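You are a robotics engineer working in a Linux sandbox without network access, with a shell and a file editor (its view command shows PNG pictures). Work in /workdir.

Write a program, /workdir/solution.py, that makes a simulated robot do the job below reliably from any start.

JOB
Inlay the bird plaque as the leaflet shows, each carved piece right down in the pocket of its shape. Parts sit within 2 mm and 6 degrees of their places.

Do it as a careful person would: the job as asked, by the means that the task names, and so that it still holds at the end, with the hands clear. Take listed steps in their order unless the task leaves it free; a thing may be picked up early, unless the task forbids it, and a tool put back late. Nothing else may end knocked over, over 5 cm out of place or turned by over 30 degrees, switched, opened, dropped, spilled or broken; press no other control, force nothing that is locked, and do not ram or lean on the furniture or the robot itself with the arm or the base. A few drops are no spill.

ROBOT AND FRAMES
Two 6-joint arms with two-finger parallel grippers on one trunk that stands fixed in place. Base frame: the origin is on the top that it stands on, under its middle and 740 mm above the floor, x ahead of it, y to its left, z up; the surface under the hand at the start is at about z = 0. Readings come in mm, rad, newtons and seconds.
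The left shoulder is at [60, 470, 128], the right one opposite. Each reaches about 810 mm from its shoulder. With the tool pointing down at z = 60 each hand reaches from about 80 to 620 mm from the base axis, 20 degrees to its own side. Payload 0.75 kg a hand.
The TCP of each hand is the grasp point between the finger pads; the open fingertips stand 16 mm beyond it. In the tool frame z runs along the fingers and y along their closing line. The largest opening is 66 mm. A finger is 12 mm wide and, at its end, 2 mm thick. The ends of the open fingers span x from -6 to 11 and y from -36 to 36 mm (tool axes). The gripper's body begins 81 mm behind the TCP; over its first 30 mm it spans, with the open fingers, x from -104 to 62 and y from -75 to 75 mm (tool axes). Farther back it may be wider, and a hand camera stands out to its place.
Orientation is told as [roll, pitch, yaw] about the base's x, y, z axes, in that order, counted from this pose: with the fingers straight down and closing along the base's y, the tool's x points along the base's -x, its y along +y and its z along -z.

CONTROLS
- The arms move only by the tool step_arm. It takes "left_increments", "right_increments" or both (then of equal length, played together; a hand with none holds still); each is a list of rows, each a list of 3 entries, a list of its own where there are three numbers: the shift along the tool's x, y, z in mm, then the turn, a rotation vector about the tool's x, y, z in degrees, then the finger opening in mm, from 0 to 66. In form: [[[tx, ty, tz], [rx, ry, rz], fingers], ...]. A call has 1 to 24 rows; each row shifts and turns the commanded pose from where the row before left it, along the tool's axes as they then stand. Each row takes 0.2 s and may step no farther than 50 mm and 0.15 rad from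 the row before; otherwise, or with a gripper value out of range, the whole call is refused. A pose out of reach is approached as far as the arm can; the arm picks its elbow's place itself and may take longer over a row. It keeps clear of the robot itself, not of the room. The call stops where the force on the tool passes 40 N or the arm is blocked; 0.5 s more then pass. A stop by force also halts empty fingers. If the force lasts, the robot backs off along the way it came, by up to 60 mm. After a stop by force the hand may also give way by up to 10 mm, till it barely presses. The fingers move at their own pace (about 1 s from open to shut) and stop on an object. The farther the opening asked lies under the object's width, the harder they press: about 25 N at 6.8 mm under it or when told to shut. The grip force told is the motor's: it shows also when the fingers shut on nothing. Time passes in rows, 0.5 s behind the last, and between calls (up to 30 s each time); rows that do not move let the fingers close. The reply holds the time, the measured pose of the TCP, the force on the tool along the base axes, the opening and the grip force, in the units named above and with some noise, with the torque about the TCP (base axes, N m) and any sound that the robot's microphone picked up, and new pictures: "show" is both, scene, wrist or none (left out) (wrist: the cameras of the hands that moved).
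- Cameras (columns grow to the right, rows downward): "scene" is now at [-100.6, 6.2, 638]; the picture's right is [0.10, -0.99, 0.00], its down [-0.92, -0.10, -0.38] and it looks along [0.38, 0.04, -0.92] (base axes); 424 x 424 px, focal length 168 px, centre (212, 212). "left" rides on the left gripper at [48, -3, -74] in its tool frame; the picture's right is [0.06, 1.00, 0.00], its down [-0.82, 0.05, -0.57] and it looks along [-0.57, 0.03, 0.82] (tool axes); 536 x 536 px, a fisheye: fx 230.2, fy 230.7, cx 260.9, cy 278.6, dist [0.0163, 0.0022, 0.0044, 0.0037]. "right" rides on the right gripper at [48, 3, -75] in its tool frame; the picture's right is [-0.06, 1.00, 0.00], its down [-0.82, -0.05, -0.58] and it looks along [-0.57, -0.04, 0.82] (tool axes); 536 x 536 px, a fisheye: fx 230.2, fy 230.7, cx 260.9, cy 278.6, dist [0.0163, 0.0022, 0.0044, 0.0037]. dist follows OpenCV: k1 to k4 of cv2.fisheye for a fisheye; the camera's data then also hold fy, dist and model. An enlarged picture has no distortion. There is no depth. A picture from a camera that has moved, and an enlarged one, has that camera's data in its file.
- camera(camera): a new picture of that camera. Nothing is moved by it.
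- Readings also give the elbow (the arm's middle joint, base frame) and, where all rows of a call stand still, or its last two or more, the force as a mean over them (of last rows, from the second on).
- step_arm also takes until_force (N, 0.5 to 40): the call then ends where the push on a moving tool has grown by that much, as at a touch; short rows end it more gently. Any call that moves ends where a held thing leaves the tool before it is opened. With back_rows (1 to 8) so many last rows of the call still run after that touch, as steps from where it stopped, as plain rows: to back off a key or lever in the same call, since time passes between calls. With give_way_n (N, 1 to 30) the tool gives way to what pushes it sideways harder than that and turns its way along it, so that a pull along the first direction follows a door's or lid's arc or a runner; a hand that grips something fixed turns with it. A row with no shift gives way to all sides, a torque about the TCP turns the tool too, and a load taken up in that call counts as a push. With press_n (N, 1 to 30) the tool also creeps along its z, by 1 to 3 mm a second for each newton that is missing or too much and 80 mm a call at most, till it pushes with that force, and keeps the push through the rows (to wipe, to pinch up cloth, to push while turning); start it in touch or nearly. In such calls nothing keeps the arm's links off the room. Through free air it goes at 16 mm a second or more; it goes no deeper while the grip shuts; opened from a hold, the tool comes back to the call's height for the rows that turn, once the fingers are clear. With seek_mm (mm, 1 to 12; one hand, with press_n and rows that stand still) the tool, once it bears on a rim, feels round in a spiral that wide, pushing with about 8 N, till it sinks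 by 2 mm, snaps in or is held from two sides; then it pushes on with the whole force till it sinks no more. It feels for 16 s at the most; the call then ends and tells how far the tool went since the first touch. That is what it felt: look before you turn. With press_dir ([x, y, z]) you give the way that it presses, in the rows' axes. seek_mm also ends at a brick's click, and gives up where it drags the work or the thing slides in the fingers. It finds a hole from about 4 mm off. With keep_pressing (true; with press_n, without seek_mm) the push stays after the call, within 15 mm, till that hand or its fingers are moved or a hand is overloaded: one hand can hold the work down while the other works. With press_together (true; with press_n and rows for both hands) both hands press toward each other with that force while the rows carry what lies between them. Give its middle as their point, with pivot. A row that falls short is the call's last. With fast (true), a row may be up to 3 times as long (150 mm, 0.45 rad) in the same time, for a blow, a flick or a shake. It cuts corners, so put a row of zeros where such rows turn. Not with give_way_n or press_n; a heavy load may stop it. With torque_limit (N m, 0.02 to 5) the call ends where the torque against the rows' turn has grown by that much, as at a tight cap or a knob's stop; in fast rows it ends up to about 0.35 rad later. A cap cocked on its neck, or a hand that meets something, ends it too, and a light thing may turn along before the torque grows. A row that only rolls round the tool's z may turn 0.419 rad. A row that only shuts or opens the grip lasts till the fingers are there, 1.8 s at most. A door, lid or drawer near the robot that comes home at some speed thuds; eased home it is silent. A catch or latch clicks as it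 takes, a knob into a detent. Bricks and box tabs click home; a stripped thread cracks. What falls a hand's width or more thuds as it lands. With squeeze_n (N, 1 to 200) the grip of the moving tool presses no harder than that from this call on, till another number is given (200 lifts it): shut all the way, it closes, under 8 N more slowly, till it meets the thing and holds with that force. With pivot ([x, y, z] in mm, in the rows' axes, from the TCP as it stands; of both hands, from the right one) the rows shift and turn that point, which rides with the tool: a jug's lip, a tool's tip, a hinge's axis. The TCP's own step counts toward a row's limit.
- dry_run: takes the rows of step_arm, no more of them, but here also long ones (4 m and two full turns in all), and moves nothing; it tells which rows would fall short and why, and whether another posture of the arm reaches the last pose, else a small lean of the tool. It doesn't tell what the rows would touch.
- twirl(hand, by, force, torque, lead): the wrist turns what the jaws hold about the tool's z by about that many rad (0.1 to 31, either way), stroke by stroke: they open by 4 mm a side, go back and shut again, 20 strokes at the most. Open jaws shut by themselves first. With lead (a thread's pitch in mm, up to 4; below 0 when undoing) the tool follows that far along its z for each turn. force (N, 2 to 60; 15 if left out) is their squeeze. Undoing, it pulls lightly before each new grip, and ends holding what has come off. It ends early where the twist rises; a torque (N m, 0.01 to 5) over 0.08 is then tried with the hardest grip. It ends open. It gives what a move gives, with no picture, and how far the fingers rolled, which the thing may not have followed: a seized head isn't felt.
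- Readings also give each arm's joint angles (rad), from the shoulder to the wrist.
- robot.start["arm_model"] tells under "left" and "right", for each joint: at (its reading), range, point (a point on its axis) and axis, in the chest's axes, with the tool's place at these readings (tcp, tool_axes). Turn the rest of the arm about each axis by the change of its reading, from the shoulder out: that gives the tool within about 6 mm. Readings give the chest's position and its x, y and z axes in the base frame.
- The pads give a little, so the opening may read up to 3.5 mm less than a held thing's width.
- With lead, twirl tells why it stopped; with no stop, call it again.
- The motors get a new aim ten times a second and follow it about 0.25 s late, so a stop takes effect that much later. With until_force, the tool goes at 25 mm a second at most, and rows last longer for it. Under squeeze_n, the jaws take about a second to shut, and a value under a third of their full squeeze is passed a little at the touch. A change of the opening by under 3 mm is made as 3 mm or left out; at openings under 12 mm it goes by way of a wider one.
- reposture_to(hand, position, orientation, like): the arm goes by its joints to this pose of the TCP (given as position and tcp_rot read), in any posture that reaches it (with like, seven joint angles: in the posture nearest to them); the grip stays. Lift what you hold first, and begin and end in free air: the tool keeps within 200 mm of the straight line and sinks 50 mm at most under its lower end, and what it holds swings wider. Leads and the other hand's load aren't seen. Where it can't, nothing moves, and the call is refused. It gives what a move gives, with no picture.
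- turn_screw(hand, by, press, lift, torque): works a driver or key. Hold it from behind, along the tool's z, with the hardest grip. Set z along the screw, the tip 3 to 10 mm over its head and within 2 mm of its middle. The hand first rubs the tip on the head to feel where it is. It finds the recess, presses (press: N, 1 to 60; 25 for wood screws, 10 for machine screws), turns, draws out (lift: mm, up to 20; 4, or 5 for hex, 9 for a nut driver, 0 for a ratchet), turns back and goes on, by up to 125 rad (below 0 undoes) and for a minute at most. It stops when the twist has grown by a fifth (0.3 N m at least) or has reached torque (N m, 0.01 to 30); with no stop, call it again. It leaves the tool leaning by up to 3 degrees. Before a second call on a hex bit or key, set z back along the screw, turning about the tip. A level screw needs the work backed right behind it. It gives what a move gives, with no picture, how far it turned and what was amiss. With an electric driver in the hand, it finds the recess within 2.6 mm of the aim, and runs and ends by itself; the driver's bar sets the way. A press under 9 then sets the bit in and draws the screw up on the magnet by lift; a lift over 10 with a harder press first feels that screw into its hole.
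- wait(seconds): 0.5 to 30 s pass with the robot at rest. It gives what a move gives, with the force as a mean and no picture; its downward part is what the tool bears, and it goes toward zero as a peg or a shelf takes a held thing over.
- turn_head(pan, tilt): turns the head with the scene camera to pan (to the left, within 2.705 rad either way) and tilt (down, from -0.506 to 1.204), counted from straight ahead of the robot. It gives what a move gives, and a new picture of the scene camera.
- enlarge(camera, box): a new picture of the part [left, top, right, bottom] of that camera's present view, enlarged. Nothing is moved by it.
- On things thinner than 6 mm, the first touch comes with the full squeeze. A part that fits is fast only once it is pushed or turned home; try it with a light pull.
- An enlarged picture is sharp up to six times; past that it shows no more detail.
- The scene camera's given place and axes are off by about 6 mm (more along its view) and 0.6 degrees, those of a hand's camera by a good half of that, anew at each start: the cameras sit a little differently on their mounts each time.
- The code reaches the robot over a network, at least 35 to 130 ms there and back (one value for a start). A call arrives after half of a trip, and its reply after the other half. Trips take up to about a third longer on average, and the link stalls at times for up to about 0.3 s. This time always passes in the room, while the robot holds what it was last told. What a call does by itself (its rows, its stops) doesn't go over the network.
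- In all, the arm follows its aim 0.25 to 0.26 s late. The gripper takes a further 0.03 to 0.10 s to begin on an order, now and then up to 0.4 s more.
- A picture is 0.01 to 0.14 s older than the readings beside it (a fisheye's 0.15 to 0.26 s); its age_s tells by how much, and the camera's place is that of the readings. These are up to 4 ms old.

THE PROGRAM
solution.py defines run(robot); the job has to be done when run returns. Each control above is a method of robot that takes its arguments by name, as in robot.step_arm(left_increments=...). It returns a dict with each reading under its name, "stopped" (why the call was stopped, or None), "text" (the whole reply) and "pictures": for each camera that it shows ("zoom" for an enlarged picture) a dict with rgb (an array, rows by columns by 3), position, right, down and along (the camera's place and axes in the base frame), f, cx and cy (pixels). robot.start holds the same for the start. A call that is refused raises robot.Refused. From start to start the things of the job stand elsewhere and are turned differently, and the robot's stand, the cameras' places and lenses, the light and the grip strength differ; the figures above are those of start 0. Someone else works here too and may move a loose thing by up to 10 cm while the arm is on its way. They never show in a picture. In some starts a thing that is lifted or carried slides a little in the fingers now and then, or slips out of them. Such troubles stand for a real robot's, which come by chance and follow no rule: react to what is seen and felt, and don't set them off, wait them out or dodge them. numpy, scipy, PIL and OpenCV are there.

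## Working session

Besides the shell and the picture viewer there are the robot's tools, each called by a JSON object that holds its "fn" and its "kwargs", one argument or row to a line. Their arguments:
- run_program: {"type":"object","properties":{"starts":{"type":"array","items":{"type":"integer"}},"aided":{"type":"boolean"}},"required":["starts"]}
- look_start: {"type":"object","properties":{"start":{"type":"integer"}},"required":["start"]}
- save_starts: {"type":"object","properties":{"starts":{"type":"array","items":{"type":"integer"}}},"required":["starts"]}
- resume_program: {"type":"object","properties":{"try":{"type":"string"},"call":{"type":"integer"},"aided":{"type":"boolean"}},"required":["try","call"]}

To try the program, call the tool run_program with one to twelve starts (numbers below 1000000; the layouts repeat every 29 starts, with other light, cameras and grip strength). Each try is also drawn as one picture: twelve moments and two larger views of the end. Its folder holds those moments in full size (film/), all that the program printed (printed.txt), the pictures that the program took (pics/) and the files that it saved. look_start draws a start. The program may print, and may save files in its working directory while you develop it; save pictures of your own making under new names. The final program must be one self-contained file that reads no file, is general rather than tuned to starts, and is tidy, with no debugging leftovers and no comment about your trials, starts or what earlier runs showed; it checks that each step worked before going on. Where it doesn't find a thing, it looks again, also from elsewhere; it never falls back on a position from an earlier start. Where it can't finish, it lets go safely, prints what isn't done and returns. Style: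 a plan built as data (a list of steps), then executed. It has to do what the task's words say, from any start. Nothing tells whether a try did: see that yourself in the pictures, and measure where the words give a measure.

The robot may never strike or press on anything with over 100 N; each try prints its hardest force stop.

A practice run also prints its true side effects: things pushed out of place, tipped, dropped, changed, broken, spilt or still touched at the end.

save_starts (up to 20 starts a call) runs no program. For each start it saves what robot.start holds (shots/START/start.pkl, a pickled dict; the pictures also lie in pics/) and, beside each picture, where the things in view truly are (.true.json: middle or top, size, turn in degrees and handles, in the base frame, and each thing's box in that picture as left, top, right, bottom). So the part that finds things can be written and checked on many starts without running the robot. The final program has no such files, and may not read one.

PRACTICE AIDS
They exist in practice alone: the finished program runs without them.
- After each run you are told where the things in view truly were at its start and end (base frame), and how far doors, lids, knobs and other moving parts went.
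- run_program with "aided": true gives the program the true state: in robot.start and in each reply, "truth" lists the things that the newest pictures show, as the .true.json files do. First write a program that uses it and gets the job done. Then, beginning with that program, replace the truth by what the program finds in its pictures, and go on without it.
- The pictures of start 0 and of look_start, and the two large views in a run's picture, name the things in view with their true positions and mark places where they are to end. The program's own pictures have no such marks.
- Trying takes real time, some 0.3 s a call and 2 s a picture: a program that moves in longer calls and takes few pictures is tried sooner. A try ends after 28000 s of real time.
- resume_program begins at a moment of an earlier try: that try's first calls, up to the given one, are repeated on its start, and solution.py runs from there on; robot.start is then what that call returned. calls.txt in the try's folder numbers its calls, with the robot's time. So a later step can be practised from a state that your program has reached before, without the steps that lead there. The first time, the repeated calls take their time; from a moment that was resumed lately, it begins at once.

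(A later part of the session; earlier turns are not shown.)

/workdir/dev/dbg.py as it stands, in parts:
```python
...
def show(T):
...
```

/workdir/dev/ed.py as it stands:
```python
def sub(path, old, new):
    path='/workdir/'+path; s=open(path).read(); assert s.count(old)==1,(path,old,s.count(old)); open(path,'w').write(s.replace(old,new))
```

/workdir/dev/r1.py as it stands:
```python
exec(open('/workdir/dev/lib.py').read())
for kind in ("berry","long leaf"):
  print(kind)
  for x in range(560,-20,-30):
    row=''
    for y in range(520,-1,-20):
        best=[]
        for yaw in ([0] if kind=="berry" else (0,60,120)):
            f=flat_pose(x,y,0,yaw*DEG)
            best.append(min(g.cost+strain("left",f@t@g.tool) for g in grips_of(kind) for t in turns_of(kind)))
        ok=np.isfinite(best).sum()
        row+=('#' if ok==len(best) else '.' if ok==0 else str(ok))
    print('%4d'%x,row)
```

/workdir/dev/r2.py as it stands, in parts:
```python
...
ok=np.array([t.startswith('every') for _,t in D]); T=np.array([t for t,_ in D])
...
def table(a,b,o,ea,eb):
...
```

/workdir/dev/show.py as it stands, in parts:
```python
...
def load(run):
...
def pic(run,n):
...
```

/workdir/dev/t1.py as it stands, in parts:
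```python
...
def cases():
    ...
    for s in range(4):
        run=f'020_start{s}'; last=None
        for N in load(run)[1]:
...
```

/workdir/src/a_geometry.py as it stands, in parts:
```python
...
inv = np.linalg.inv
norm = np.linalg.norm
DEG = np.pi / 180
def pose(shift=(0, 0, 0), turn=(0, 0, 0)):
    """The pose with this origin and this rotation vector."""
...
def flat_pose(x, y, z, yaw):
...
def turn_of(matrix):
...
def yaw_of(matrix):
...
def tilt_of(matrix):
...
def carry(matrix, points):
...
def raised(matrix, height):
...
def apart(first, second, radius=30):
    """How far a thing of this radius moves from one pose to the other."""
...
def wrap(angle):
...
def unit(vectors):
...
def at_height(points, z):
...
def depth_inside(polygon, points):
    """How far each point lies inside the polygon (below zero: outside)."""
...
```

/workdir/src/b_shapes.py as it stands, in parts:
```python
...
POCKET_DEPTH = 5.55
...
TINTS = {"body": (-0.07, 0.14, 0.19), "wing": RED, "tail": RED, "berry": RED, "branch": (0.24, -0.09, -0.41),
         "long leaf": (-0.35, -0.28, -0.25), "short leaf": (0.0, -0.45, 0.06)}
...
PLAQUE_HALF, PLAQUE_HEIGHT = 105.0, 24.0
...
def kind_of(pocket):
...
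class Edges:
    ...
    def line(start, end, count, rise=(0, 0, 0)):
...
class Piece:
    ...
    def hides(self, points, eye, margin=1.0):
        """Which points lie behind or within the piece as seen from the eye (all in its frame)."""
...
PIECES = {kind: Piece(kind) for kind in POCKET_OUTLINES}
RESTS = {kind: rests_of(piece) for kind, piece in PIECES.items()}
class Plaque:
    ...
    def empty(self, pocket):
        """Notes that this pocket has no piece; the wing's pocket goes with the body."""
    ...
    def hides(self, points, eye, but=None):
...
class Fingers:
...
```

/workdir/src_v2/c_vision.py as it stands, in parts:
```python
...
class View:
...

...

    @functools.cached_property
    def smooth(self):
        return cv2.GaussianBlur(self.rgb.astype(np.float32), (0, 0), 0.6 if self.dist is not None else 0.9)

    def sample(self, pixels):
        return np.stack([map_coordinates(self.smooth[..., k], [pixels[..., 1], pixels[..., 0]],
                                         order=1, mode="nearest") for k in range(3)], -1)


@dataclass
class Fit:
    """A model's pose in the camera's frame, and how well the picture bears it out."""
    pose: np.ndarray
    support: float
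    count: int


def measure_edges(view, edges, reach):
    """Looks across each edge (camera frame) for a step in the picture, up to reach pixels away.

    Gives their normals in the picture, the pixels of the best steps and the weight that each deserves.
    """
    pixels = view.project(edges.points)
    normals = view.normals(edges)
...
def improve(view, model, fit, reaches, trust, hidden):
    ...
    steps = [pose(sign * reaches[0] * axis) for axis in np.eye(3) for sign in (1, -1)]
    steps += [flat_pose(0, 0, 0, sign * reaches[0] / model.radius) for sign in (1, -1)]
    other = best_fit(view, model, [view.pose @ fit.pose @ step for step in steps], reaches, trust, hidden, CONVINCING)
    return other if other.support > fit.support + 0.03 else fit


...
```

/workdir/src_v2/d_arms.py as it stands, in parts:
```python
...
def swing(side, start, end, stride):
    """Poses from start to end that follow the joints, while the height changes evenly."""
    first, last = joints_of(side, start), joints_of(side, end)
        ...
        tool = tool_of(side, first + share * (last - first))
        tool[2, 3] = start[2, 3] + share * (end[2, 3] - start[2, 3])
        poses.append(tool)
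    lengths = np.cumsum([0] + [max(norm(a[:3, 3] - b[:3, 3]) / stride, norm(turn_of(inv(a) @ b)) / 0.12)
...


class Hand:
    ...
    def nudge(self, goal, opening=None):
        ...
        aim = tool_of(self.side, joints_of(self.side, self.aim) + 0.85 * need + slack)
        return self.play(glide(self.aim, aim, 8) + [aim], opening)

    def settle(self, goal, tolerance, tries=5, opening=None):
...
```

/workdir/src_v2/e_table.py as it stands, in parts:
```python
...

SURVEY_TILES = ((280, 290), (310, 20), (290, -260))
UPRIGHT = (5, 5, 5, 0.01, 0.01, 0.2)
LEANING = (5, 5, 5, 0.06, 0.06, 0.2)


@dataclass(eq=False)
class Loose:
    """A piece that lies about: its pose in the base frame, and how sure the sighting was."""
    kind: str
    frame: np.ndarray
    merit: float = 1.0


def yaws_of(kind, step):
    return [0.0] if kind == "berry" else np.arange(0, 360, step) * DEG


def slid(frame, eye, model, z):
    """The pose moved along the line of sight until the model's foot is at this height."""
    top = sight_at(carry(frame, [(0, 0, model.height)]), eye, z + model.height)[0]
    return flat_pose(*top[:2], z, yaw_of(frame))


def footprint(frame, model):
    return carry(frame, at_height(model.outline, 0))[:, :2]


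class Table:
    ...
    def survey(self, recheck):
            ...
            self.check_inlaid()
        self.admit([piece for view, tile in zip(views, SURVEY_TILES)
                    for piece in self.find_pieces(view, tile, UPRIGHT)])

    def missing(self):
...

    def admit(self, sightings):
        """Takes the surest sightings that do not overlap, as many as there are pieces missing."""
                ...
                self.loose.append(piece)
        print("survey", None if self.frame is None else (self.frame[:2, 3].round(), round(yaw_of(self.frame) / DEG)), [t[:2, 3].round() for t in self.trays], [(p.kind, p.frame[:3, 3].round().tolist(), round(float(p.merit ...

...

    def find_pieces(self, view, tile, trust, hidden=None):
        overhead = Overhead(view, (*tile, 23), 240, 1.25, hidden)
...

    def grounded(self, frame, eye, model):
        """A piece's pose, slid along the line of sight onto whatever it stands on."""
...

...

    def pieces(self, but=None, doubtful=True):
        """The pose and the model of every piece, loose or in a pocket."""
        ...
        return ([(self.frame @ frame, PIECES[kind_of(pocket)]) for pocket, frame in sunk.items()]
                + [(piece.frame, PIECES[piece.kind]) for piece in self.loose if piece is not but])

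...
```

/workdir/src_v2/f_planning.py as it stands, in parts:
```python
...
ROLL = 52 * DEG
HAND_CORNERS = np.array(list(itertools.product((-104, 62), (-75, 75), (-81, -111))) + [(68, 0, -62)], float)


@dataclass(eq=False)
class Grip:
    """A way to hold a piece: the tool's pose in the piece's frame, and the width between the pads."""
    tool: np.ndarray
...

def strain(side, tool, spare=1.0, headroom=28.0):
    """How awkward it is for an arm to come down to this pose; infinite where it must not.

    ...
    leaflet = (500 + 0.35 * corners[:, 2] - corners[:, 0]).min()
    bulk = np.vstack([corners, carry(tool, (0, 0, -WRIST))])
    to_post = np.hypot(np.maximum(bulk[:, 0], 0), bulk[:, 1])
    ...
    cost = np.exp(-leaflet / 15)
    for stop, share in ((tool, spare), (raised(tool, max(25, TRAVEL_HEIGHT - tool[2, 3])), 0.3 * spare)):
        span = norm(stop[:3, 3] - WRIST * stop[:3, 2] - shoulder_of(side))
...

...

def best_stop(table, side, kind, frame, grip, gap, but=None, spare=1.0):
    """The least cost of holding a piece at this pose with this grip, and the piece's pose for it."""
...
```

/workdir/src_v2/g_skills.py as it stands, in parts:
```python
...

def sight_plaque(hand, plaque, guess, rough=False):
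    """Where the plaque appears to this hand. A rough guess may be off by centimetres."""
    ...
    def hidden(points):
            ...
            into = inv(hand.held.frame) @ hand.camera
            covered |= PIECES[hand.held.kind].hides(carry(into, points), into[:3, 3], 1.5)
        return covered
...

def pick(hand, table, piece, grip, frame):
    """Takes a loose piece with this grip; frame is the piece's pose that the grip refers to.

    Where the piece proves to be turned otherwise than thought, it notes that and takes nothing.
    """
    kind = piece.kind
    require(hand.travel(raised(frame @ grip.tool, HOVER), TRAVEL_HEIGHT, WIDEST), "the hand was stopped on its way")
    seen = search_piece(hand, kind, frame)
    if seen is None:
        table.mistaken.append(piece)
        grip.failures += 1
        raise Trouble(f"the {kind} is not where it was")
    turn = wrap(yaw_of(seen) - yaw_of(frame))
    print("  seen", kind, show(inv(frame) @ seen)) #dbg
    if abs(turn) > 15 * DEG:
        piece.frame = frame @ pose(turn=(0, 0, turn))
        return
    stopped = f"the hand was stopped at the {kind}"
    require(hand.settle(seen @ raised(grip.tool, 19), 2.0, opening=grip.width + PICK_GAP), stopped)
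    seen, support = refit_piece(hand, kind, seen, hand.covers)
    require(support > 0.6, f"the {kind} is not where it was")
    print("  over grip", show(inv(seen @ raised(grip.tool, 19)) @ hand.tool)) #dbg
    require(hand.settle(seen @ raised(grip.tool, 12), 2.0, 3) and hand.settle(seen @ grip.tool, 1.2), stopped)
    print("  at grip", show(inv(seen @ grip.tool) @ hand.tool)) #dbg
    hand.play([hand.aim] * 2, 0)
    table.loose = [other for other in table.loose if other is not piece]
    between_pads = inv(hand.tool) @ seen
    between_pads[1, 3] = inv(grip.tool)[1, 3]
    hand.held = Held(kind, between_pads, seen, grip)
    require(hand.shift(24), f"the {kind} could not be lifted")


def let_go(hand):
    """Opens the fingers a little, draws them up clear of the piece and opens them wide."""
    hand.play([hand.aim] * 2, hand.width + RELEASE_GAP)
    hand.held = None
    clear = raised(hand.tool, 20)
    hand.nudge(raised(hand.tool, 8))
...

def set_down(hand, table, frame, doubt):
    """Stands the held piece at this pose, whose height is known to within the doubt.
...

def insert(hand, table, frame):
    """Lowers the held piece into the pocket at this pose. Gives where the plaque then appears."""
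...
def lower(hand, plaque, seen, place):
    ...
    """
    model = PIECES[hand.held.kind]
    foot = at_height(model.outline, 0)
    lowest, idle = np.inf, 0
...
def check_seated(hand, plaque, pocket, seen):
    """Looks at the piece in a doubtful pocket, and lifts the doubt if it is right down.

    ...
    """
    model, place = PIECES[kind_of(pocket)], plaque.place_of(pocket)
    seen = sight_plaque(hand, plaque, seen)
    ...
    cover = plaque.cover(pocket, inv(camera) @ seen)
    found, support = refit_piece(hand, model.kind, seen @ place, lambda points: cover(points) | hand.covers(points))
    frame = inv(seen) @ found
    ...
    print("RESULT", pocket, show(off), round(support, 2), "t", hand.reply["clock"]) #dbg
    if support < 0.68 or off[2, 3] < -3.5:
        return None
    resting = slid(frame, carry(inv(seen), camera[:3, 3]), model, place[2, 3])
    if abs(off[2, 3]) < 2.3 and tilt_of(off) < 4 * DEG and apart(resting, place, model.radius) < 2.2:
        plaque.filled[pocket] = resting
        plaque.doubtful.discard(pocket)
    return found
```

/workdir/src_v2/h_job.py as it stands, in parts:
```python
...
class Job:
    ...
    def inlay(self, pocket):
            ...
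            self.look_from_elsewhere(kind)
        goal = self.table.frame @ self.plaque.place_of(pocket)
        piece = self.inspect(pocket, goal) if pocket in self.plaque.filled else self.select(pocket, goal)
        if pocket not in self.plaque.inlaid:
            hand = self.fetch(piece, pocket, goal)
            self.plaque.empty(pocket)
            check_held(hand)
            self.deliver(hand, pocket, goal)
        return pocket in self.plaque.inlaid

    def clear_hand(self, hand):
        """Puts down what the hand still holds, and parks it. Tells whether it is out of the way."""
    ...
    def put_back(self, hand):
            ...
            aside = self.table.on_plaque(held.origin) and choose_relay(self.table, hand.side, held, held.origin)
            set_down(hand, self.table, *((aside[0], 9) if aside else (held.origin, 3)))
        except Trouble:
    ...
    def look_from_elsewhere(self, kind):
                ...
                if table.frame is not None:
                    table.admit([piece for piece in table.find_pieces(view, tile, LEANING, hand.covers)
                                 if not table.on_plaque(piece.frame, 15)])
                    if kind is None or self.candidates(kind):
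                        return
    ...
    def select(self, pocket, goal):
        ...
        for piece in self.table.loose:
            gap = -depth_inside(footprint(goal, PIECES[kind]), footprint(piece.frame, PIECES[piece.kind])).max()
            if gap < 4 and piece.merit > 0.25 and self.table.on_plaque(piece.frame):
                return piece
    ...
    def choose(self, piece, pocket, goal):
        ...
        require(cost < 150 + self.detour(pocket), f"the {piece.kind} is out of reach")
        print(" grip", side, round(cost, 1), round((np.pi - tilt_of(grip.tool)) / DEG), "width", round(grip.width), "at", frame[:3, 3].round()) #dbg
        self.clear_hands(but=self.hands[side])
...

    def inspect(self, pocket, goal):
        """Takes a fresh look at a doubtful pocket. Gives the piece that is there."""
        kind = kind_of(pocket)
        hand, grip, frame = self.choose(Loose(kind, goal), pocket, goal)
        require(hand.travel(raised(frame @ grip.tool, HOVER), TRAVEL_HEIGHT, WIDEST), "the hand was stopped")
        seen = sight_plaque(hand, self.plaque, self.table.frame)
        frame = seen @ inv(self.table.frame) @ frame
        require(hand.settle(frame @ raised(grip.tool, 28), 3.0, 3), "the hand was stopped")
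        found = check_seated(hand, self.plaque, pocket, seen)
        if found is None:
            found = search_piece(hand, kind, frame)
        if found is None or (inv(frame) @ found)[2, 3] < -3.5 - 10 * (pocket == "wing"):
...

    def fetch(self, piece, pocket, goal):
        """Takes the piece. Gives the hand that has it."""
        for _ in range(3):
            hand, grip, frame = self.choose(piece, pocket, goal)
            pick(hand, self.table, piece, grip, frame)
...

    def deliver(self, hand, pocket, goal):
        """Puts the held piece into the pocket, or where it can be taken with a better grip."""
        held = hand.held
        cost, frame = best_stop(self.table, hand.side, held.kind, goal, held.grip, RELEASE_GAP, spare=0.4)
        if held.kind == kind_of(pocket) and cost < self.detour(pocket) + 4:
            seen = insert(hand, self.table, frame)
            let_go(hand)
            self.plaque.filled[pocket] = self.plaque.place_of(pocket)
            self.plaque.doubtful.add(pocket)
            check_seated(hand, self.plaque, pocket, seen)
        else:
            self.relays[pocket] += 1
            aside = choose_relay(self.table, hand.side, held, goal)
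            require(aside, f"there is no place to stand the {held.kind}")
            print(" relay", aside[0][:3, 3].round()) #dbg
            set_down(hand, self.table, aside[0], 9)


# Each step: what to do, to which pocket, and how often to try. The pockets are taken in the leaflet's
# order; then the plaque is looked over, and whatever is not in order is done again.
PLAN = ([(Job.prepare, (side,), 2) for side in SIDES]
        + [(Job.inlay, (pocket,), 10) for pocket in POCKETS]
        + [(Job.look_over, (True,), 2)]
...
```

```bash
cd /workdir; python3 - <<'EOF'
import sys,re; sys.path.insert(0,'dev')
from ed import sub
def between(path,a,b,new):
    p='/workdir/'+path; s=open(p).read(); i=s.index(a); j=s.index(b,i) if b else len(s); open(p,'w').write(s[:i]+new+s[j:])
# ---- vision
sub('src/c_vision.py','''    steps += [flat_pose(0, 0, 0, sign * reaches[0] / model.radius) for sign in (1, -1)]
''','''    steps += [pose(model.middle, step[:3, 3] / model.radius) @ pose(-model.middle) for step in steps]
''')
# ---- arms
sub('src/d_arms.py','''    """Poses from start to end that follow the joints, while the height changes evenly."""''',
'''    """Poses from start to end that follow the joints, but at an even slope and without bulging forward."""''')
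sub('src/d_arms.py','''        tool[2, 3] = start[2, 3] + share * (end[2, 3] - start[2, 3])
''','''        tool[0, 3] = min(tool[0, 3], max(start[0, 3], end[0, 3], 350))
        tool[2, 3] = start[2, 3] + share * (end[2, 3] - start[2, 3])
''')
# ---- table
between('src/e_table.py','@dataclass(eq=False)\nclass Loose','def slid','''@dataclass(eq=False)
class Loose:
    """A piece that lies about: the way it rests, its pose in the base frame, and how sure the sighting was."""
    model: Piece
    frame: np.ndarray
    merit: float = 1.0

    @property
    def kind(self):
        return self.model.kind


def yaws_of(model, step):
    return [0.0] if model.round else np.arange(0, 360, step) * DEG


def levelled(frame, model):
    """The level pose that leaves the model's middle where it is."""
    return flat_pose(*carry(frame, model.middle), yaw_of(frame)) @ pose(-model.middle)


''')
sub('src/e_table.py','''SURVEY_TILES = ((280, 290), (310, 20), (290, -260))
''','''SURVEY_TILES = ((280, 290), (310, 20), (290, -260))
SURE = 0.25
''')
sub('src/e_table.py','''        self.admit([piece for view, tile in zip(views, SURVEY_TILES)
                    for piece in self.find_pieces(view, tile, UPRIGHT)])
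''','''        self.find_pieces(list(zip(views, SURVEY_TILES)), UPRIGHT)
''')
between('src/e_table.py','    def admit(','        print("survey"','''    def is_free(self, point):
        return all(depth_inside(footprint(frame, model), point[None, :2])[0] < -3 for frame, model in self.pieces())

    def admit(self, sightings):
        """Takes the surest sightings that do not overlap, as many as there are pieces missing."""
        for piece in sorted(sightings, key=lambda piece: -piece.merit):
            disproved = piece.merit < SURE and any(other.kind == piece.kind and apart(other.frame, piece.frame, 0) < 20
                                                   for other in self.mistaken)
            if self.missing()[piece.kind] and self.is_free(piece.frame[:3, 3]) and not disproved:
                self.loose.append(piece)
''')
between('src/e_table.py','    def find_pieces(','    def grounded','''    def find_pieces(self, tiles, trust, hidden=None):
        """Finds the missing pieces in these (view, tile) pairs: first those that plainly stand upright."""
        planes = [(view, Overhead(view, (*tile, 23), 240, 1.25, hidden)) for view, tile in tiles]
        standing = list(self.sightings(planes, trust, hidden, upright=True))
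        self.admit([piece for piece in standing if piece.merit > SURE])
        self.admit(standing + list(self.sightings(planes, trust, hidden, upright=False)))

    def sightings(self, planes, trust, hidden, upright):
        """Whatever has both the colour and the shape of a missing piece, upright or toppled."""
        for kind, (view, overhead) in itertools.product(self.missing(), planes):
            models = [model for model in RESTS[kind] if model.upright == upright]
            for likeness, spot in overhead.spots(TINTS[kind], min(PIECES[kind].radius, 25), 12):
                for model in models if upright or self.is_free(spot) else ():
                    matches = overhead.match(model, spot, 0.4 * model.radius + 3, yaws_of(model, 10))
                    if matches[0][0] < 0.4:
                        continue
                    fit = best_fit(view, model, distinct(matches, 2), (3, 1.5), trust, hidden)
                    if fit.support > 0.7:
                        frame = self.grounded(view.pose @ fit.pose, view.pose[:3, 3], model)
                        print('   cand', kind, frame[:3, 3].round(), '%.2f %.2f %.2f' % (fit.support, matches[0][0], likeness), RESTS[kind].index(model)) #dbg
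                        yield Loose(model, frame, fit.support ** 2 * matches[0][0] * likeness ** 0.5)

''')
sub('src/e_table.py','''[(piece.frame, PIECES[piece.kind]) for piece''','''[(piece.frame, piece.model) for piece''')
sub('src/e_table.py','''[(p.kind, p.frame''','''[(p.kind, RESTS[p.kind].index(p.model), p.frame''')
# ---- planning
sub('src/f_planning.py','''(68, 0, -62)], float)
''','''(68, 0, -62)], float)
# Balls that enclose the hand (x, y, z and radius), and the radii of the robot's post and of an arm's base.
HAND_BALLS = np.array([(0, 39, 10, 38), (0, -39, 10, 38), (0, 75, -85, 22), (0, -75, -85, 22), (-88, 0, -100, 28),
                       (0, 0, -130, 66), (0, 0, -WRIST, 48)], float)
POST, ARM_BASE = 28.0, 86.0
''')
between('src/f_planning.py','@functools.cache\ndef grips_of','def strain','''@functools.cache
def grips_of(model):
    """Each pinch, both ways round, with the hand upright or leaning about its closing line.

    A piece on its side is best taken by its faces, and an upturned one where it is narrow.
    """
    grips = []
    pad = pose((0, 0, 4) - Fingers.TIP)
    for firmness, heading, middle, width in pinches(model.outline)[:1 if model.round else 3]:
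        cost = 6 * abs(np.sin(heading)) if model.on_side else -0.15 * firmness if model.upright else 0.1 * width
        for turn, lean in itertools.product((0, np.pi), np.arange(-30, 31, 10) * DEG):
            z = max(TIP_HEIGHT + 5 * abs(np.sin(lean)), model.middle[2] - 8) + 4 * np.cos(lean)
            tool = flat_pose(*middle, z, heading + turn) @ TOOL_DOWN @ pose(turn=(0, lean, 0)) @ pad
            grips.append(Grip(tool, width, cost + (lean / (20 * DEG)) ** 2))
    return grips


def turns_of(model):
    """The turns that leave a piece as it was."""
    return [flat_pose(0, 0, 0, step * 15 * DEG) for step in range(24 if model.round else 1)]


''')
between('src/f_planning.py','    bulk = np.vstack','    for stop, share','''    balls = carry(tool, HAND_BALLS[:, :3])[:, :2] * (1, SIDES[side])
    to_robot = np.minimum(norm(np.maximum(balls, 0), axis=1) - POST, norm(balls - SHOULDER[:2], axis=1) - ARM_BASE)
    to_robot = (to_robot - HAND_BALLS[:, 3]).min()
    if (min(leaflet, to_robot + 3) < 8 * spare or np.abs(corners[:, 1]).max() > 535 - 15 * spare
            or corners[:, 2].min() < carry(tool, Fingers.TIP)[2] + headroom + 7 * spare):
        return np.inf
    cost = np.exp(-leaflet / 15) + 4 * np.exp(-to_robot / 10)
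''')
between('src/f_planning.py','def best_stop',None,'''def best_stop(table, side, model, frame, grip, gap, but=None, spare=1.0):
    """The least cost of holding a piece at this pose with this grip, and the piece's pose for it."""
    options = [(np.inf, frame)]
    for turn in turns_of(model):
        tool = frame @ turn @ grip.tool
        cost = strain(side, tool, spare)
        if cost < np.inf:
            options.append((cost + crowding(table, tool, grip.width, gap, but), frame @ turn))
    return min(options, key=lambda option: option[0])


def choose_grip(table, piece, goal, detour):
    """The hand and grip that take a loose piece and, unless the detour is cheaper, bring it to the goal.

    Gives the cost, the side, the grip and the piece's pose to take it at.
    """
    options = [(np.inf, None, None, None)]
    for side, grip in itertools.product(SIDES, grips_of(piece.model)):
        cost, frame = best_stop(table, side, piece.model, piece.frame, grip, PICK_GAP, piece)
        if cost < np.inf:
            onward = detour
            if piece.model.upright:
                onward = min(detour, best_stop(table, side, piece.model, goal, grip, RELEASE_GAP, piece)[0])
            options.append((grip.cost + 2 * grip.failures + cost + onward, side, grip, frame))
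    return min(options, key=lambda option: option[0])


def choose_relay(table, side, held, goal):
    """Free places on the table where this hand can stand the held piece for a better grip, the best first."""
    model, grip = held.model, held.grip
    spots = np.array(list(itertools.product(range(80, 221, 20), range(-160, 161, 20), [1.0])))
    room = table.room(spots) - model.radius
    stretch = np.max([norm(spots[:, :2] - shoulder_of(other)[:2], axis=1) for other in SIDES], 0)
    spots = spots[np.argsort(np.exp(-room / 12) * 12 + np.exp((stretch - 560) / 20) + np.exp((110 - spots[:, 0]) / 20))]
    onward = [(other, next_grip, next_grip.cost + best_stop(table, other, model, goal, next_grip, RELEASE_GAP)[0])
              for other, next_grip in itertools.product(SIDES, grips_of(model))]
    onward = sorted((option for option in onward if option[2] < np.inf), key=lambda option: option[2])[:8]
    options = []
    for count, spot in enumerate(spots):
        for yaw in yaws_of(model, 15):
            cost, frame = best_stop(table, side, model, flat_pose(*spot[:2], 0, yaw), grip, RELEASE_GAP)
            if cost < np.inf:
                later = [rest + best_stop(table, other, model, frame, next_grip, PICK_GAP)[0]
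                         for other, next_grip, rest in onward]
                options.append((cost + min(later + [30]), frame))
        if any(cost < 3 + count for cost, _ in options):
            break
    return [frame for _, frame in sorted(options, key=lambda option: option[0])]


def choose_tumble(table, side, held):
    """Where to tip the held, toppled piece: from its side onto its base, or from upside down onto a side.

    Gives the piece's pose as it touches down on its edge, or None. It is to fall toward its pose's +z.
    """
    model, grip = held.model, held.grip
    closing = np.arctan2(-grip.tool[0, 1], grip.tool[1, 1])
    rolls = [pose(turn=(ROLL, 0, 0)) @ pose(turn=(0, 0, -yaw))
             for yaw in ([0] if model.on_side else [closing, closing + np.pi])]
    tips = [(x, sign * (grip.width / 2 + 2), Fingers.TIP[2]) for x in (-1.6, 8.5) for sign in (1, -1)]
    lowest = np.vstack([model.hull, carry(grip.tool, tips)])
    flanks = [(x, y, z) for x in range(-104, 63, 15) for y in (75, 0, -75) for z in (-81, -110)]
    spots = np.array(list(itertools.product(range(90, 421, 30), range(-120, 361, 30)))) * (1, SIDES[side])
    spots = at_height(spots, [table.ground(spot) for spot in spots])
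    spots = spots[spots[:, 2] < PLAQUE_HEIGHT]
    cramp = 12 * np.exp((model.radius + 15 - table.room(spots + (0, 0, 1))) / 12)
    cramp += [strain(side, pose(spot + (0, 0, 25)) @ TOOL_DOWN, 3.0) + np.exp((110 - spot[0]) / 20) for spot in spots]
    least, best = 60, None
    for index, roll, yaw in itertools.product(np.argsort(cramp), rolls, np.arange(0, 360, 15) * DEG):
        if cramp[index] + 1 > least:
            break
        frame = flat_pose(*spots[index], yaw) @ roll
        frame = raised(frame, spots[index, 2] - carry(frame, lowest)[:, 2].min())
        tool = frame @ grip.tool
        cost = cramp[index] + strain(side, tool, headroom=-30) + np.exp(-carry(tool, (0, 0, -WRIST))[0] / 40)
        if cost < least:
            body = carry(tool, flanks) - (0, 0, 8)
            cost += 20 * np.exp(-table.room(np.vstack([body, body - 30 * tool[:3, 2] * (1, 1, 0)])).min() / 8)
            if cost < least and body[:, 2].min() > 0:
                least, best = cost, frame
    print("  tumble cost", round(least, 1)) #dbg
    return best


''')
EOF
grep -n "kind" src/g_skills.py | wc -l
```

```text
39
```

```bash
cd /workdir; cat >> dev/ed.py <<'EOF'
def between(path,a,b,new):
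    p='/workdir/'+path; s=open(p).read(); i=s.index(a); j=s.index(b,i) if b else len(s); open(p,'w').write(s[:i]+new+s[j:])
EOF
python3 - <<'EOF'
import sys,re; sys.path.insert(0,'dev')
from ed import sub,between
G='src/g_skills.py'
sub('src/e_table.py','''            disproved = piece.merit < SURE and any(other.kind == piece.kind and apart(other.frame, piece.frame, 0) < 20
                                                   for other in self.mistaken)
            if self.missing()[piece.kind] and self.is_free(piece.frame[:3, 3]) and not disproved:
''','''            misses = sum(other.kind == piece.kind and apart(other.frame, piece.frame, 0) < 20 for other in self.mistaken)
            if self.missing()[piece.kind] and self.is_free(piece.frame[:3, 3]) and misses < 1 + 2 * (piece.merit > SURE):
''')
between(G,'@dataclass\nclass Held','def sight_plaque','''@dataclass
class Held:
    """A piece between the fingers: its pose in the tool's frame, and where and how it was taken."""
    model: Piece
    frame: np.ndarray
    origin: np.ndarray
    planned: Grip

    @property
    def kind(self):
        return self.model.kind

    @property
    def grip(self):
        return Grip(inv(self.frame), self.planned.width, 0.0)


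def holds(hand):
    return hand.held is not None and hand.width > hand.held.planned.width - 5


def keep_turn(model, frame, like):
    """A round piece's pose turned about its axis to agree with another one."""
    return frame @ pose(turn=(0, 0, yaw_of(inv(frame) @ like))) if model.round else frame


def search_piece(hand, expected, guess):
    """The piece that lies within some centimetres of the guess, at any yaw and on any face; or None.

    Where the picture leaves it open, its top is taken to face the way that was expected.
    """
    view = hand.look(carry(guess, expected.middle), expected.radius + 38)
    reaches, trust = (3, 1.5, 0.8, 0.5), (5, 0.06)

    def merit(option):
        model, fit = option
        agrees = (view.pose @ fit.pose @ model.rest)[:3, 2] @ (guess @ expected.rest)[:3, 2] > 0.7
        return fit.support + 0.06 * agrees + 0.02 * (model is expected)

    options = []
    for on_side in (False, True):
        for model in (model for model in RESTS[expected.kind] if model.on_side == on_side):
            top = guess[:3, 3] + (0, 0, model.height)
            overhead = Overhead(view, top, model.radius + 50, 0.8, hand.covers)
            options += [(model, fit_edges(view, model, inv(view.pose) @ start, reaches, trust, hand.covers))
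                        for start in distinct(overhead.match(model, top, 34, yaws_of(model, 7.5), SCALES), 3)]
        if any(fit.support > CONVINCING for _, fit in options):
            break
    else:
        options = [(model, improve(view, model, fit, (7, *reaches), (5, 0.12), hand.covers))
                   for model, fit in sorted(options, key=merit)[-4:] + options[:2]]
    model, fit = max(options, key=merit)
    note("search " + model.kind, view, model, fit, hand.covers, hand) #dbg
    print("  rests", RESTS[model.kind].index(expected), "->", RESTS[model.kind].index(model), [round(max([float(f.support) for m, f in options if m is r] + [0]), 2) for r in RESTS[model.kind]]) #dbg
    return Loose(model, keep_turn(model, view.pose @ fit.pose, guess)) if fit.support > 0.68 else None


def refit_piece(hand, model, guess, hidden, tilt=0.06):
    """Looks closely at a piece that is within some millimetres and degrees of the guess.

    Gives its pose and the share of its edges that the picture bears out.
    """
    view = hand.look(carry(guess, model.middle), model.radius + 9)
    trust = (3, 3, 3, tilt, tilt, 0.15)
    fit = fit_edges(view, model, inv(view.pose) @ guess, (2.5, 1.2, 0.7, 0.5), trust, hidden)
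    fit = improve(view, model, fit, (4, 2.5, 1.2, 0.7, 0.5), trust, hidden)
    note("refit " + model.kind, view, model, fit, hidden, hand) #dbg
    return keep_turn(model, view.pose @ fit.pose, guess), fit.support


def check_held(hand):
    """Measures anew how the piece sits between the fingers."""
    held = hand.held
    require(holds(hand), f"the {held.kind} is not between the fingers")
    frame, support = refit_piece(hand, held.model, hand.tool @ held.frame, hand.covers, 0.15)
    require(support > 0.5, f"the {held.kind} does not show between the fingers")
    print("  held", held.kind, round(support, 2), "moved", show(inv(held.frame) @ inv(hand.tool) @ frame), "width", hand.width, round(held.planned.width, 1)) #dbg
    held.frame = inv(hand.tool) @ frame


''')
sub(G,"PIECES[hand.held.kind].hides(","hand.held.model.hides(")
between(G,'def pick(','def let_go','''def pick(hand, table, piece, grip, frame):
    """Takes a loose piece with this grip; frame is the piece's pose that the grip refers to.

    Where the piece proves to lie otherwise than thought, it notes that and takes nothing.
    """
    model = piece.model
    grip.failures += 1
    require(hand.travel(raised(frame @ grip.tool, HOVER), TRAVEL_HEIGHT, WIDEST), "the hand was stopped on its way")
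    found = search_piece(hand, model, frame)
    if found is None or table.is_hollow(found.frame):
        table.mistaken.append(piece)
        raise Trouble(f"the {piece.kind} is not where it was")
    seen = found.frame
    print("  seen", piece.kind, show(inv(frame) @ seen)) #dbg
    if found.model is not model or abs(wrap(yaw_of(seen) - yaw_of(frame))) > 15 * DEG:
        piece.model, piece.frame = found.model, flat_pose(*seen[:2, 3], frame[2, 3], yaw_of(seen))
        grip.failures -= 1
        return
    stopped = f"the hand was stopped at the {piece.kind}"
    require(hand.settle(raised(levelled(seen, model) @ grip.tool, 19), 2.0, opening=grip.width + PICK_GAP), stopped)
    seen, support = refit_piece(hand, model, seen, hand.covers)
    require(support > 0.55, f"the {piece.kind} is not where it was")
    goal = levelled(seen, model) @ grip.tool
    print("  over grip", show(inv(raised(goal, 19)) @ hand.tool)) #dbg
    require(hand.settle(raised(goal, 12), 2.0, 3) and hand.settle(goal, 1.2) and apart(hand.tool, goal) < 5, stopped)
    print("  at grip", show(inv(goal) @ hand.tool)) #dbg
    hand.play([hand.aim] * 2, 0)
    table.loose = [other for other in table.loose if other is not piece]
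    off = inv(hand.tool) @ seen @ grip.tool
    hand.held = Held(model, pose(off[:3, 3] * (1, 0, 1), turn_of(off) * (0, 1, 0)) @ inv(grip.tool), piece.frame, grip)
    hand.held.origin = flat_pose(*seen[:2, 3], frame[2, 3], yaw_of(seen))
    require(hand.shift(24), f"the {piece.kind} could not be lifted")
    check_held(hand)
    grip.failures -= 1


''')
between(G,'def set_down(','def insert','''def set_down(hand, table, frame):
    """Stands the held piece at this pose. The arm is soft enough to be aimed a little too low."""
    model = hand.held.model
    goal = frame @ inv(hand.held.frame)
    stopped = f"the hand was stopped with the {model.kind}"
    require(hand.travel(raised(goal, 35), TRAVEL_HEIGHT) and hand.settle(raised(goal, 11), 2.0, 4), stopped)
    for height in (8, 5, 2, -1, -4):
        require(hand.nudge(raised(goal, max(height, hand.tool[2, 3] - goal[2, 3] - 3))), stopped)
    print("  set down", show(inv(goal) @ hand.tool)) #dbg
    let_go(hand)
    table.loose.append(Loose(model, frame))


def tumble(hand, table, frame):
    """Touches the held piece down on its edge, at this leaning pose, and lays it over.

    The lower finger is drawn out from under it while the upper one wipes it on its way.
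    """
    model = hand.held.model
    goal, away = frame @ inv(hand.held.frame), unit(frame[:3, 2] * (1, 1, 0))
    stopped = f"the hand was stopped with the {model.kind}"
    require(hand.travel(raised(goal, 35), TRAVEL_HEIGHT) and hand.settle(raised(goal, 8), 2.0, 4), stopped)
    require(hand.nudge(raised(goal, 4)) and hand.settle(goal, 1.5, 2), stopped)
    print("  touch", show(inv(goal) @ hand.tool), (hand.tool - goal)[:3, 3].round(1)) #dbg
    hand.play([hand.aim] * 2, hand.width + 7)
    hand.held = None
    for distance in (8, 16, 26, 40):
        hand.nudge(pose(distance * (away + (0, 0, 0.2))) @ goal)
    hand.shift(40)
    fallen = pose(turn=(np.pi / 2 - ROLL) * np.cross((0, 0, 1), away)) @ frame @ model.rest
    lying = max(RESTS[model.kind], key=lambda other: other.rest[2, :3] @ fallen[2, :3])
    spot = carry(frame, model.middle) + 8 * away
    table.loose.append(Loose(lying, flat_pose(*spot[:2], table.ground(spot), yaw_of(fallen @ inv(lying.rest)))))


''')
sub(G,"    model = PIECES[hand.held.kind]\n    foot","    model = hand.held.model\n    foot")
between(G,'    """Looks at the piece in a doubtful pocket','    model, place =','''    """Looks at the piece in a doubtful pocket, and lifts the doubt if it is right down."""
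''')
sub(G,"refit_piece(hand, model.kind, seen @ place,","refit_piece(hand, model, seen @ place,")
between(G,'    if support < 0.68 or off',None,'''    resting = slid(frame, carry(inv(seen), camera[:3, 3]), model, place[2, 3])
    if support > 0.68 and abs(off[2, 3]) < 2.3 and tilt_of(off) < 4 * DEG and apart(resting, place, model.radius) < 2.2:
        plaque.filled[pocket] = resting
        plaque.doubtful.discard(pocket)


''')
sub(G,'''    hand.held = Held(model, pose(off[:3, 3] * (1, 0, 1), turn_of(off) * (0, 1, 0)) @ inv(grip.tool), piece.frame, grip)
    hand.held.origin = flat_pose(*seen[:2, 3], frame[2, 3], yaw_of(seen))
''','''    between_pads = pose(off[:3, 3] * (1, 0, 1), turn_of(off) * (0, 1, 0)) @ inv(grip.tool)
    hand.held = Held(model, between_pads, levelled(seen, model), grip)
''')
sub('src/e_table.py','''    def pieces(self, but''','''    def is_hollow(self, frame):
        """Whether a piece at this pose would be deeper in the plaque than a pocket is."""
        return self.on_plaque(frame, -8) and frame[2, 3] < PLAQUE_HEIGHT - POCKET_DEPTH - 3.5

    def pieces(self, but''')
H='src/h_job.py'
between(H,'        goal = self.table.frame @ self.plaque.place_of','    def clear_hand(','''        goal = self.table.frame @ self.plaque.place_of(pocket)
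        piece = self.inspect(pocket, goal) if pocket in self.plaque.filled else self.select(pocket, goal)
        if pocket not in self.plaque.inlaid:
            self.plaque.empty(pocket)
            self.deliver(self.fetch(piece, pocket, goal), pocket, goal)
        return pocket in self.plaque.inlaid

''')
sub(H,"set_down(hand, self.table, *((aside[0], 9) if aside else (held.origin, 3)))","set_down(hand, self.table, aside[0] if aside else held.origin)")
between(H,'                    table.admit([piece','                    if kind is None','''                    table.find_pieces([(view, tile)], LEANING, hand.covers)
''')
sub(H,"footprint(piece.frame, PIECES[piece.kind])","footprint(piece.frame, piece.model)")
sub(H,"piece.merit > 0.25","piece.merit > SURE")
between(H,'    def inspect(','    def fetch','''    def inspect(self, pocket, goal):
        """Takes a fresh look at a doubtful pocket. Gives the piece that should be there."""
        piece = Loose(PIECES[kind_of(pocket)], goal)
        hand, grip, frame = self.choose(piece, pocket, goal)
        require(hand.travel(raised(frame @ grip.tool, HOVER), TRAVEL_HEIGHT, WIDEST), "the hand was stopped")
        seen = sight_plaque(hand, self.plaque, self.table.frame)
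        require(hand.settle(seen @ inv(self.table.frame) @ frame @ raised(grip.tool, 28), 3.0, 3), "the hand was stopped")
        check_seated(hand, self.plaque, pocket, seen)
        return piece

''')
sub(H,"        for _ in range(3):\n            hand, grip","        for _ in range(4):\n            hand, grip")
between(H,'    def deliver(','\n\n# Each step','''    def deliver(self, hand, pocket, goal):
        """Puts the held piece into the pocket; or tips it over, or stands it where it can be gripped better."""
        held = hand.held
        cost, frame = best_stop(self.table, hand.side, held.model, goal, held.grip, RELEASE_GAP, spare=0.4)
        if not held.model.upright:
            frame = choose_tumble(self.table, hand.side, held)
            require(frame is not None, f"there is no place to tip the {held.kind} over")
            print(" tumble", frame[:3, 3].round()) #dbg
            tumble(hand, self.table, frame)
        elif held.kind == kind_of(pocket) and cost < self.detour(pocket) + 4:
            seen = insert(hand, self.table, frame)
            let_go(hand)
            self.plaque.filled[pocket] = self.plaque.place_of(pocket)
            self.plaque.doubtful.add(pocket)
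            check_seated(hand, self.plaque, pocket, seen)
        else:
            self.relays[pocket] += 1
            aside = choose_relay(self.table, hand.side, held, goal)
            require(aside, f"there is no place to stand the {held.kind}")
            print(" relay", aside[0][:3, 3].round()) #dbg
            set_down(hand, self.table, aside[0])
''')
sub(H,"(pocket,), 10)","(pocket,), 14)")
sub(H,'''"width", round(grip.width), "at", frame[:3, 3].round())''','''"width", round(grip.width), "at", frame[:3, 3].round(), piece.kind, RESTS[piece.kind].index(piece.model))''')
sub('src/d_arms.py','''        return self.play(glide(self.aim, aim, 8) + [aim], opening)
''','''        return self.play(glide(self.aim, aim, 8) + [aim], opening) and self.aim[2, 3] > self.tool[2, 3] - 14
''')
EOF
grep -n "PIECES\[" src/[e-h]*.py | cut -c1-150; python3 dev/r1.py 2>&1 | tail -1; cat dev/v2.py | head -20
```

```text
src/e_table.py:95:            shown = judge(view, PIECES[kind_of(pocket)], fit.pose @ frame, self.plaque.cover(pocket, fit.pose))
src/e_table.py:116:            for likeness, spot in overhead.spots(TINTS[kind], min(PIECES[kind].radius, 25), 12):
src/e_table.py:154:        return ([(self.frame @ frame, PIECES[kind_of(pocket)]) for pocket, frame in sunk.items()]
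src/g_skills.py:279:    model, place = PIECES[kind_of(pocket)], plaque.place_of(pocket)
src/h_job.py:104:            gap = -depth_inside(footprint(goal, PIECES[kind]), footprint(piece.frame, piece.model)).max()
src/h_job.py:124:        piece = Loose(PIECES[kind_of(pocket)], goal)
AttributeError: 'str' object has no attribute 'outline'
from lib import *
import json
NAMES={'bird body':'body','bird wing':'wing','bird tail':'tail'}
def truths(s):
    T={}
    for f in glob.glob(f'/workdir/shots/{s}/pics/*.true.json'):
        for t in json.load(open(f))['things']: T[(NAMES.get(t['name'],t['name']),tuple(t['centre']))]=t
    return [(k[0],np.array(t['centre']),t['yaw']) for k,t in T.items()]
if __name__=='__main__':
  ims=[]
  for s in map(int,sys.argv[1:]):
    L=pickle.load(open(f'/workdir/runs/011_start{s}/log.pkl','rb')); TR=truths(s)
    V=[View(o['pictures']['zoom']) for t,o in L if t=='scene']
    t0=time.time(); O=[Overhead(v,v.pose,(*c,23),230,1.25) for v,c in zip(V,((280,300),(310,20),(300,-260)))]
    print('start',s)
    for kind,m in PIECES.items():
        R=[]
        for v,o in zip(V,O):
            for sp in o.spots(TINTS[kind],min(m.radius,25),5):
                ms=o.match(m,sp,.4*m.radius+3,np.arange(0,360,10)*DEG if kind!='berry' else [0])
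```

```bash
cd /workdir; sed -i 's/grips_of(kind) for t in turns_of(kind)/grips_of(PIECES[kind]) for t in turns_of(PIECES[kind])/; s/for kind in ("berry","long leaf")/for kind in ("berry",)/; s/range(560,-20,-30)/range(260,-20,-30)/' dev/r1.py; python3 dev/r1.py; grep -h "set down" runs/019*/log.txt | cut -c1-80
cat > dev/t2.py <<'EOF'
"""survey on recorded scene tiles with toppled pieces"""
exec(open('/workdir/dev/lib.py').read())
import builtins
from show import load,pic
NAMES={'bird body':'body','bird wing':'wing','bird tail':'tail'}
cands=[]
def print(*a,**k):
    if a[0]=='   cand': cands.append(a)
def work(job):
    run,n,things=job; cv2.setNumThreads(1); del cands[:]
    class Rb:
        start=pickle.load(open(f'/workdir/shots/{int(run.split("start")[1])%29}/start.pkl','rb')); it=iter([pic(run,k) for k in (n-2,n-1,n)])
        def enlarge(self,**k): return {'pictures':{'zoom':next(self.it)}}
    T=Table(Rb()); t0=time.time(); T.survey(False)
    TR={(NAMES.get(t['name'],t['name']),tuple(t['centre'])):t['tilt'] for t in things if NAMES.get(t['name'],t['name']) in PIECES}
    out=f'{run} {n} {time.time()-t0:.0f}s plaque={T.frame is not None} '; used=set()
    for (k,c),tilt in TR.items():
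        m=[p for p in T.loose if p.kind==k and norm(p.frame[:2,3]-c[:2])<22]
        used|=set(m)
        if not m: out+=f' MISS({k} {tilt} {c})'
        else:
            p=min(m,key=lambda p:norm(p.frame[:2,3]-c[:2])); got=0 if p.model.upright else 90 if p.model.on_side else 180
            if tilt or got or p.merit<.3: out+=f' {k[:2]}{tilt}>{got}:{p.merit:.2f}'
    for p in T.loose:
        if p not in used: out+=f' FALSE({p.kind} {RESTS[p.kind].index(p.model)} {p.frame[:2,3].round()} {p.merit:.2f})'
    return out
if __name__=='__main__':
    jobs=[]
    for s in range(4):
        run=f'020_start{s}'; S=[N for N in load(run)[1] if N['what'].startswith('scene')]
        jobs+=[(run,int(N['tag'][:3]),N['things']) for N in (S[0],S[3],S[-1])]
    import multiprocessing as mp
    for o in mp.Pool(2).imap(work,jobs): builtins.print(o)
EOF
OMP_NUM_THREADS=1 python3 dev/t2.py
```

```text
berry
 260 ...########################
 230 ....#######################
 200 .......####################
 170 .........##################
 140 ..........#################
 110 ...........################
  80 ...........################
  50 ...........##############..
  20 ...........#############...
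 -10 ..........#############....
#402   set down [-0.23 -0.07 0.09 | 0.0 -0.2 0.0]
#230   set down [-0.87 -0.07 0.78 | 0.0 -0.3 0.1]
#468   set down [-0.15 0.31 0.03 | -0.0 -0.1 -0.2]
#216   set down [-0.28 -0.25 0.22 | -0.0 -0.3 -0.4]
#486   set down [0.25 0.02 0.17 | -0.1 -0.1 0.0]
#447   set down [-0.79 -0.73 -2.06 | 0.0 -0.4 0.1]
020_start0 53 7s plaque=True  bo90>90:0.22
020_start0 139 6s plaque=True  bo90>90:0.26 ta90>0:0.26 lo180>0:0.53
020_start0 298 12s plaque=True  bo90>90:0.26 MISS(tail 90 (322.0, 142.0, 10.0)) lo90>90:0.25 lo180>0:0.53 sh90>90:0.41 MISS(berry 90 (286.0, 109.0, 33.0)) FALSE(berry 0 [325. 147.] 0.32) FALSE(tail 3 [284. 114.] 0.22)
020_start1 51 5s plaque=True  bo0>0:0.25
020_start1 132 5s plaque=True  bo0>0:0.25 wi180>0:0.26 lo90>90:0.50
020_start1 302 10s plaque=True  bo0>0:0.23 wi180>0:0.26 lo90>90:0.43 lo90>90:0.46 lo90>90:0.51 MISS(short leaf 24 (314.0, -30.0, 31.0)) sh180>0:0.52 sh90>90:0.56 be90>90:0.65 be90>90:0.22
020_start2 50 5s plaque=True 
020_start2 123 4s plaque=True  br90>0:0.29
020_start2 289 7s plaque=True  br90>0:0.28 lo90>90:0.48 lo90>90:0.53 lo90>90:0.31 sh90>90:0.47 sh180>0:0.41 be90>0:0.32
020_start3 51 7s plaque=True  bo180>180:0.23
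020_start3 124 10s plaque=True  bo180>180:0.23 wi90>90:0.63 ta90>90:0.63 br180>0:0.27
020_start3 323 12s plaque=True  bo180>180:0.23 wi90>90:0.63 ta90>90:0.63 br180>0:0.27 MISS(long leaf 23 (420.0, -116.0, 12.0)) lo180>0:0.54 sh90>90:0.50 sh90>0:0.35 MISS(berry 90 (27.0, 254.0, 9.0))
```

```bash
cd /workdir; cat > dev/r6.py <<'EOF'
exec(open('/workdir/dev/lib.py').read())
m=PIECES['berry']; R=[]
for g in grips_of(m)[:7]:
  for t in turns_of(m):
    tool=flat_pose(160,355,0,0)@t@g.tool
    balls=carry(tool,HAND_BALLS[:,:3])[:,:2]; c=norm(balls-SHOULDER[:2],axis=1)-ARM_BASE-HAND_BALLS[:,3]
    R.append((c.min(),c,joints_of('left',tool),joints_of('left',raised(tool,80)),strain('left',tool)))
for r in sorted(R,key=lambda r:-r[0])[:14]: print(r[1].round(),r[2],r[3][[1,4]],r[4])
EOF
python3 dev/r6.py
```

```text
[ 37.  38. 109. 110. 174.  75. 128.] [-0.85  0.23  2.22 -0.01  1.22 -0.01] [0.02 1.54] inf
[ 37.  38.  94.  96. 163.  52.  94.] [-0.85  0.09  2.32 -0.    1.09 -0.01] [-0.12  1.43] inf
[ 36.  38.  79.  81. 148.  29.  59.] [-0.85 -0.06  2.42 -0.    0.96 -0.01] [-0.27  1.33] inf
[ 46.  28. 121.  95. 172.  73. 126.] [-0.96  0.22  2.22  0.08  1.21  0.1 ] [0.02 1.53] inf
[ 46.  28. 108.  80. 161.  51.  93.] [-0.94  0.08  2.32  0.06  1.08  0.12] [-0.13  1.43] inf
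[ 46.  28.  94.  64. 146.  28.  58.] [-0.91 -0.06  2.42  0.04  0.95  0.17] [-0.27  1.32] inf
[ 27.  47.  93. 122. 171.  73. 125.] [-0.74  0.22  2.23 -0.09  1.21 -0.11] [0.01 1.53] inf
[ 27.  47.  78. 109. 160.  51.  92.] [-0.76  0.08  2.32 -0.07  1.08 -0.14] [-0.13  1.43] inf
[ 26.  47.  62.  96. 145.  28.  57.] [-0.8  -0.07  2.42 -0.05  0.95 -0.19] [-0.27  1.32] inf
[ 54.  18. 129.  77. 165.  68. 120.] [-1.07  0.21  2.25  0.16  1.2   0.2 ] [-0.    1.52] inf
[ 54.  18. 118.  62. 154.  47.  88.] [-1.02  0.07  2.34  0.13  1.07  0.26] [-0.14  1.42] inf
[ 54.  17. 106.  46. 140.  26.  55.] [-0.96 -0.08  2.43  0.08  0.95  0.35] [-0.28  1.32] inf
[ 42.  21. 117.  87.  17.  67. 119.] [-0.74  0.2   2.24 -0.09  1.22  3.03] [-0.01  1.54] inf
[ 17.  55.  74. 130. 163.  67. 118.] [-0.63  0.21  2.25 -0.17  1.19 -0.21] [-0.01  1.52] inf
```

```bash
cd /workdir; cat > dev/r7.py <<'EOF'
exec(open('/workdir/dev/r2.py').read().split("for sel,c in")[0])
def room(tool):
    balls=carry(tool,HAND_BALLS[:,:3])[:,:2]
    return (np.minimum(norm(np.maximum(balls,0),axis=1)-POST,norm(balls-SHOULDER[:2],axis=1)-ARM_BASE)-HAND_BALLS[:,3]).min()
m=np.array([room(t) for t in T]); u=np.array([joints_of('left',raised(t,75))[1] for t in T])*100
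for sel in (near,~near):
    print('rows margin, cols upper*100'); table(m[sel],u[sel],ok[sel],[-99,-20,-10,0,5,10,20,40,999],[-50,-40,-30,-20,-10,0,20,150])
EOF
python3 dev/r7.py
```

```text
rows margin, cols upper*100
         -50    -40    -30    -20    -10      0     20
  -99   3/64   3/50   0/58   0/37   0/32   0/50   0/10
  -20    1/4   2/15   3/12   0/12    0/5    0/4   2/11
  -10    3/9    2/7   5/11   2/10    0/8   3/10    2/3
    0   5/10    6/7    4/7    4/5    2/4    2/5    5/5
    5    5/5    2/2  10/10    4/4    3/3    7/7    5/5
   10    1/1  11/13  23/23    7/7    7/9  12/13  11/11
   20         11/11  22/22  23/23  20/20  21/22  21/21
   40                11/11  22/22  16/16  58/58  45/45
rows margin, cols upper*100
         -50    -40    -30    -20    -10      0     20
  -99                                           12/194
  -20                                             7/27
  -10                                            20/28
    0                                            13/13
    5                                            14/14
   10                                       1/1  32/32
   20                                     13/13  48/48
   40                         5/5  10/10  51/51112/112
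```

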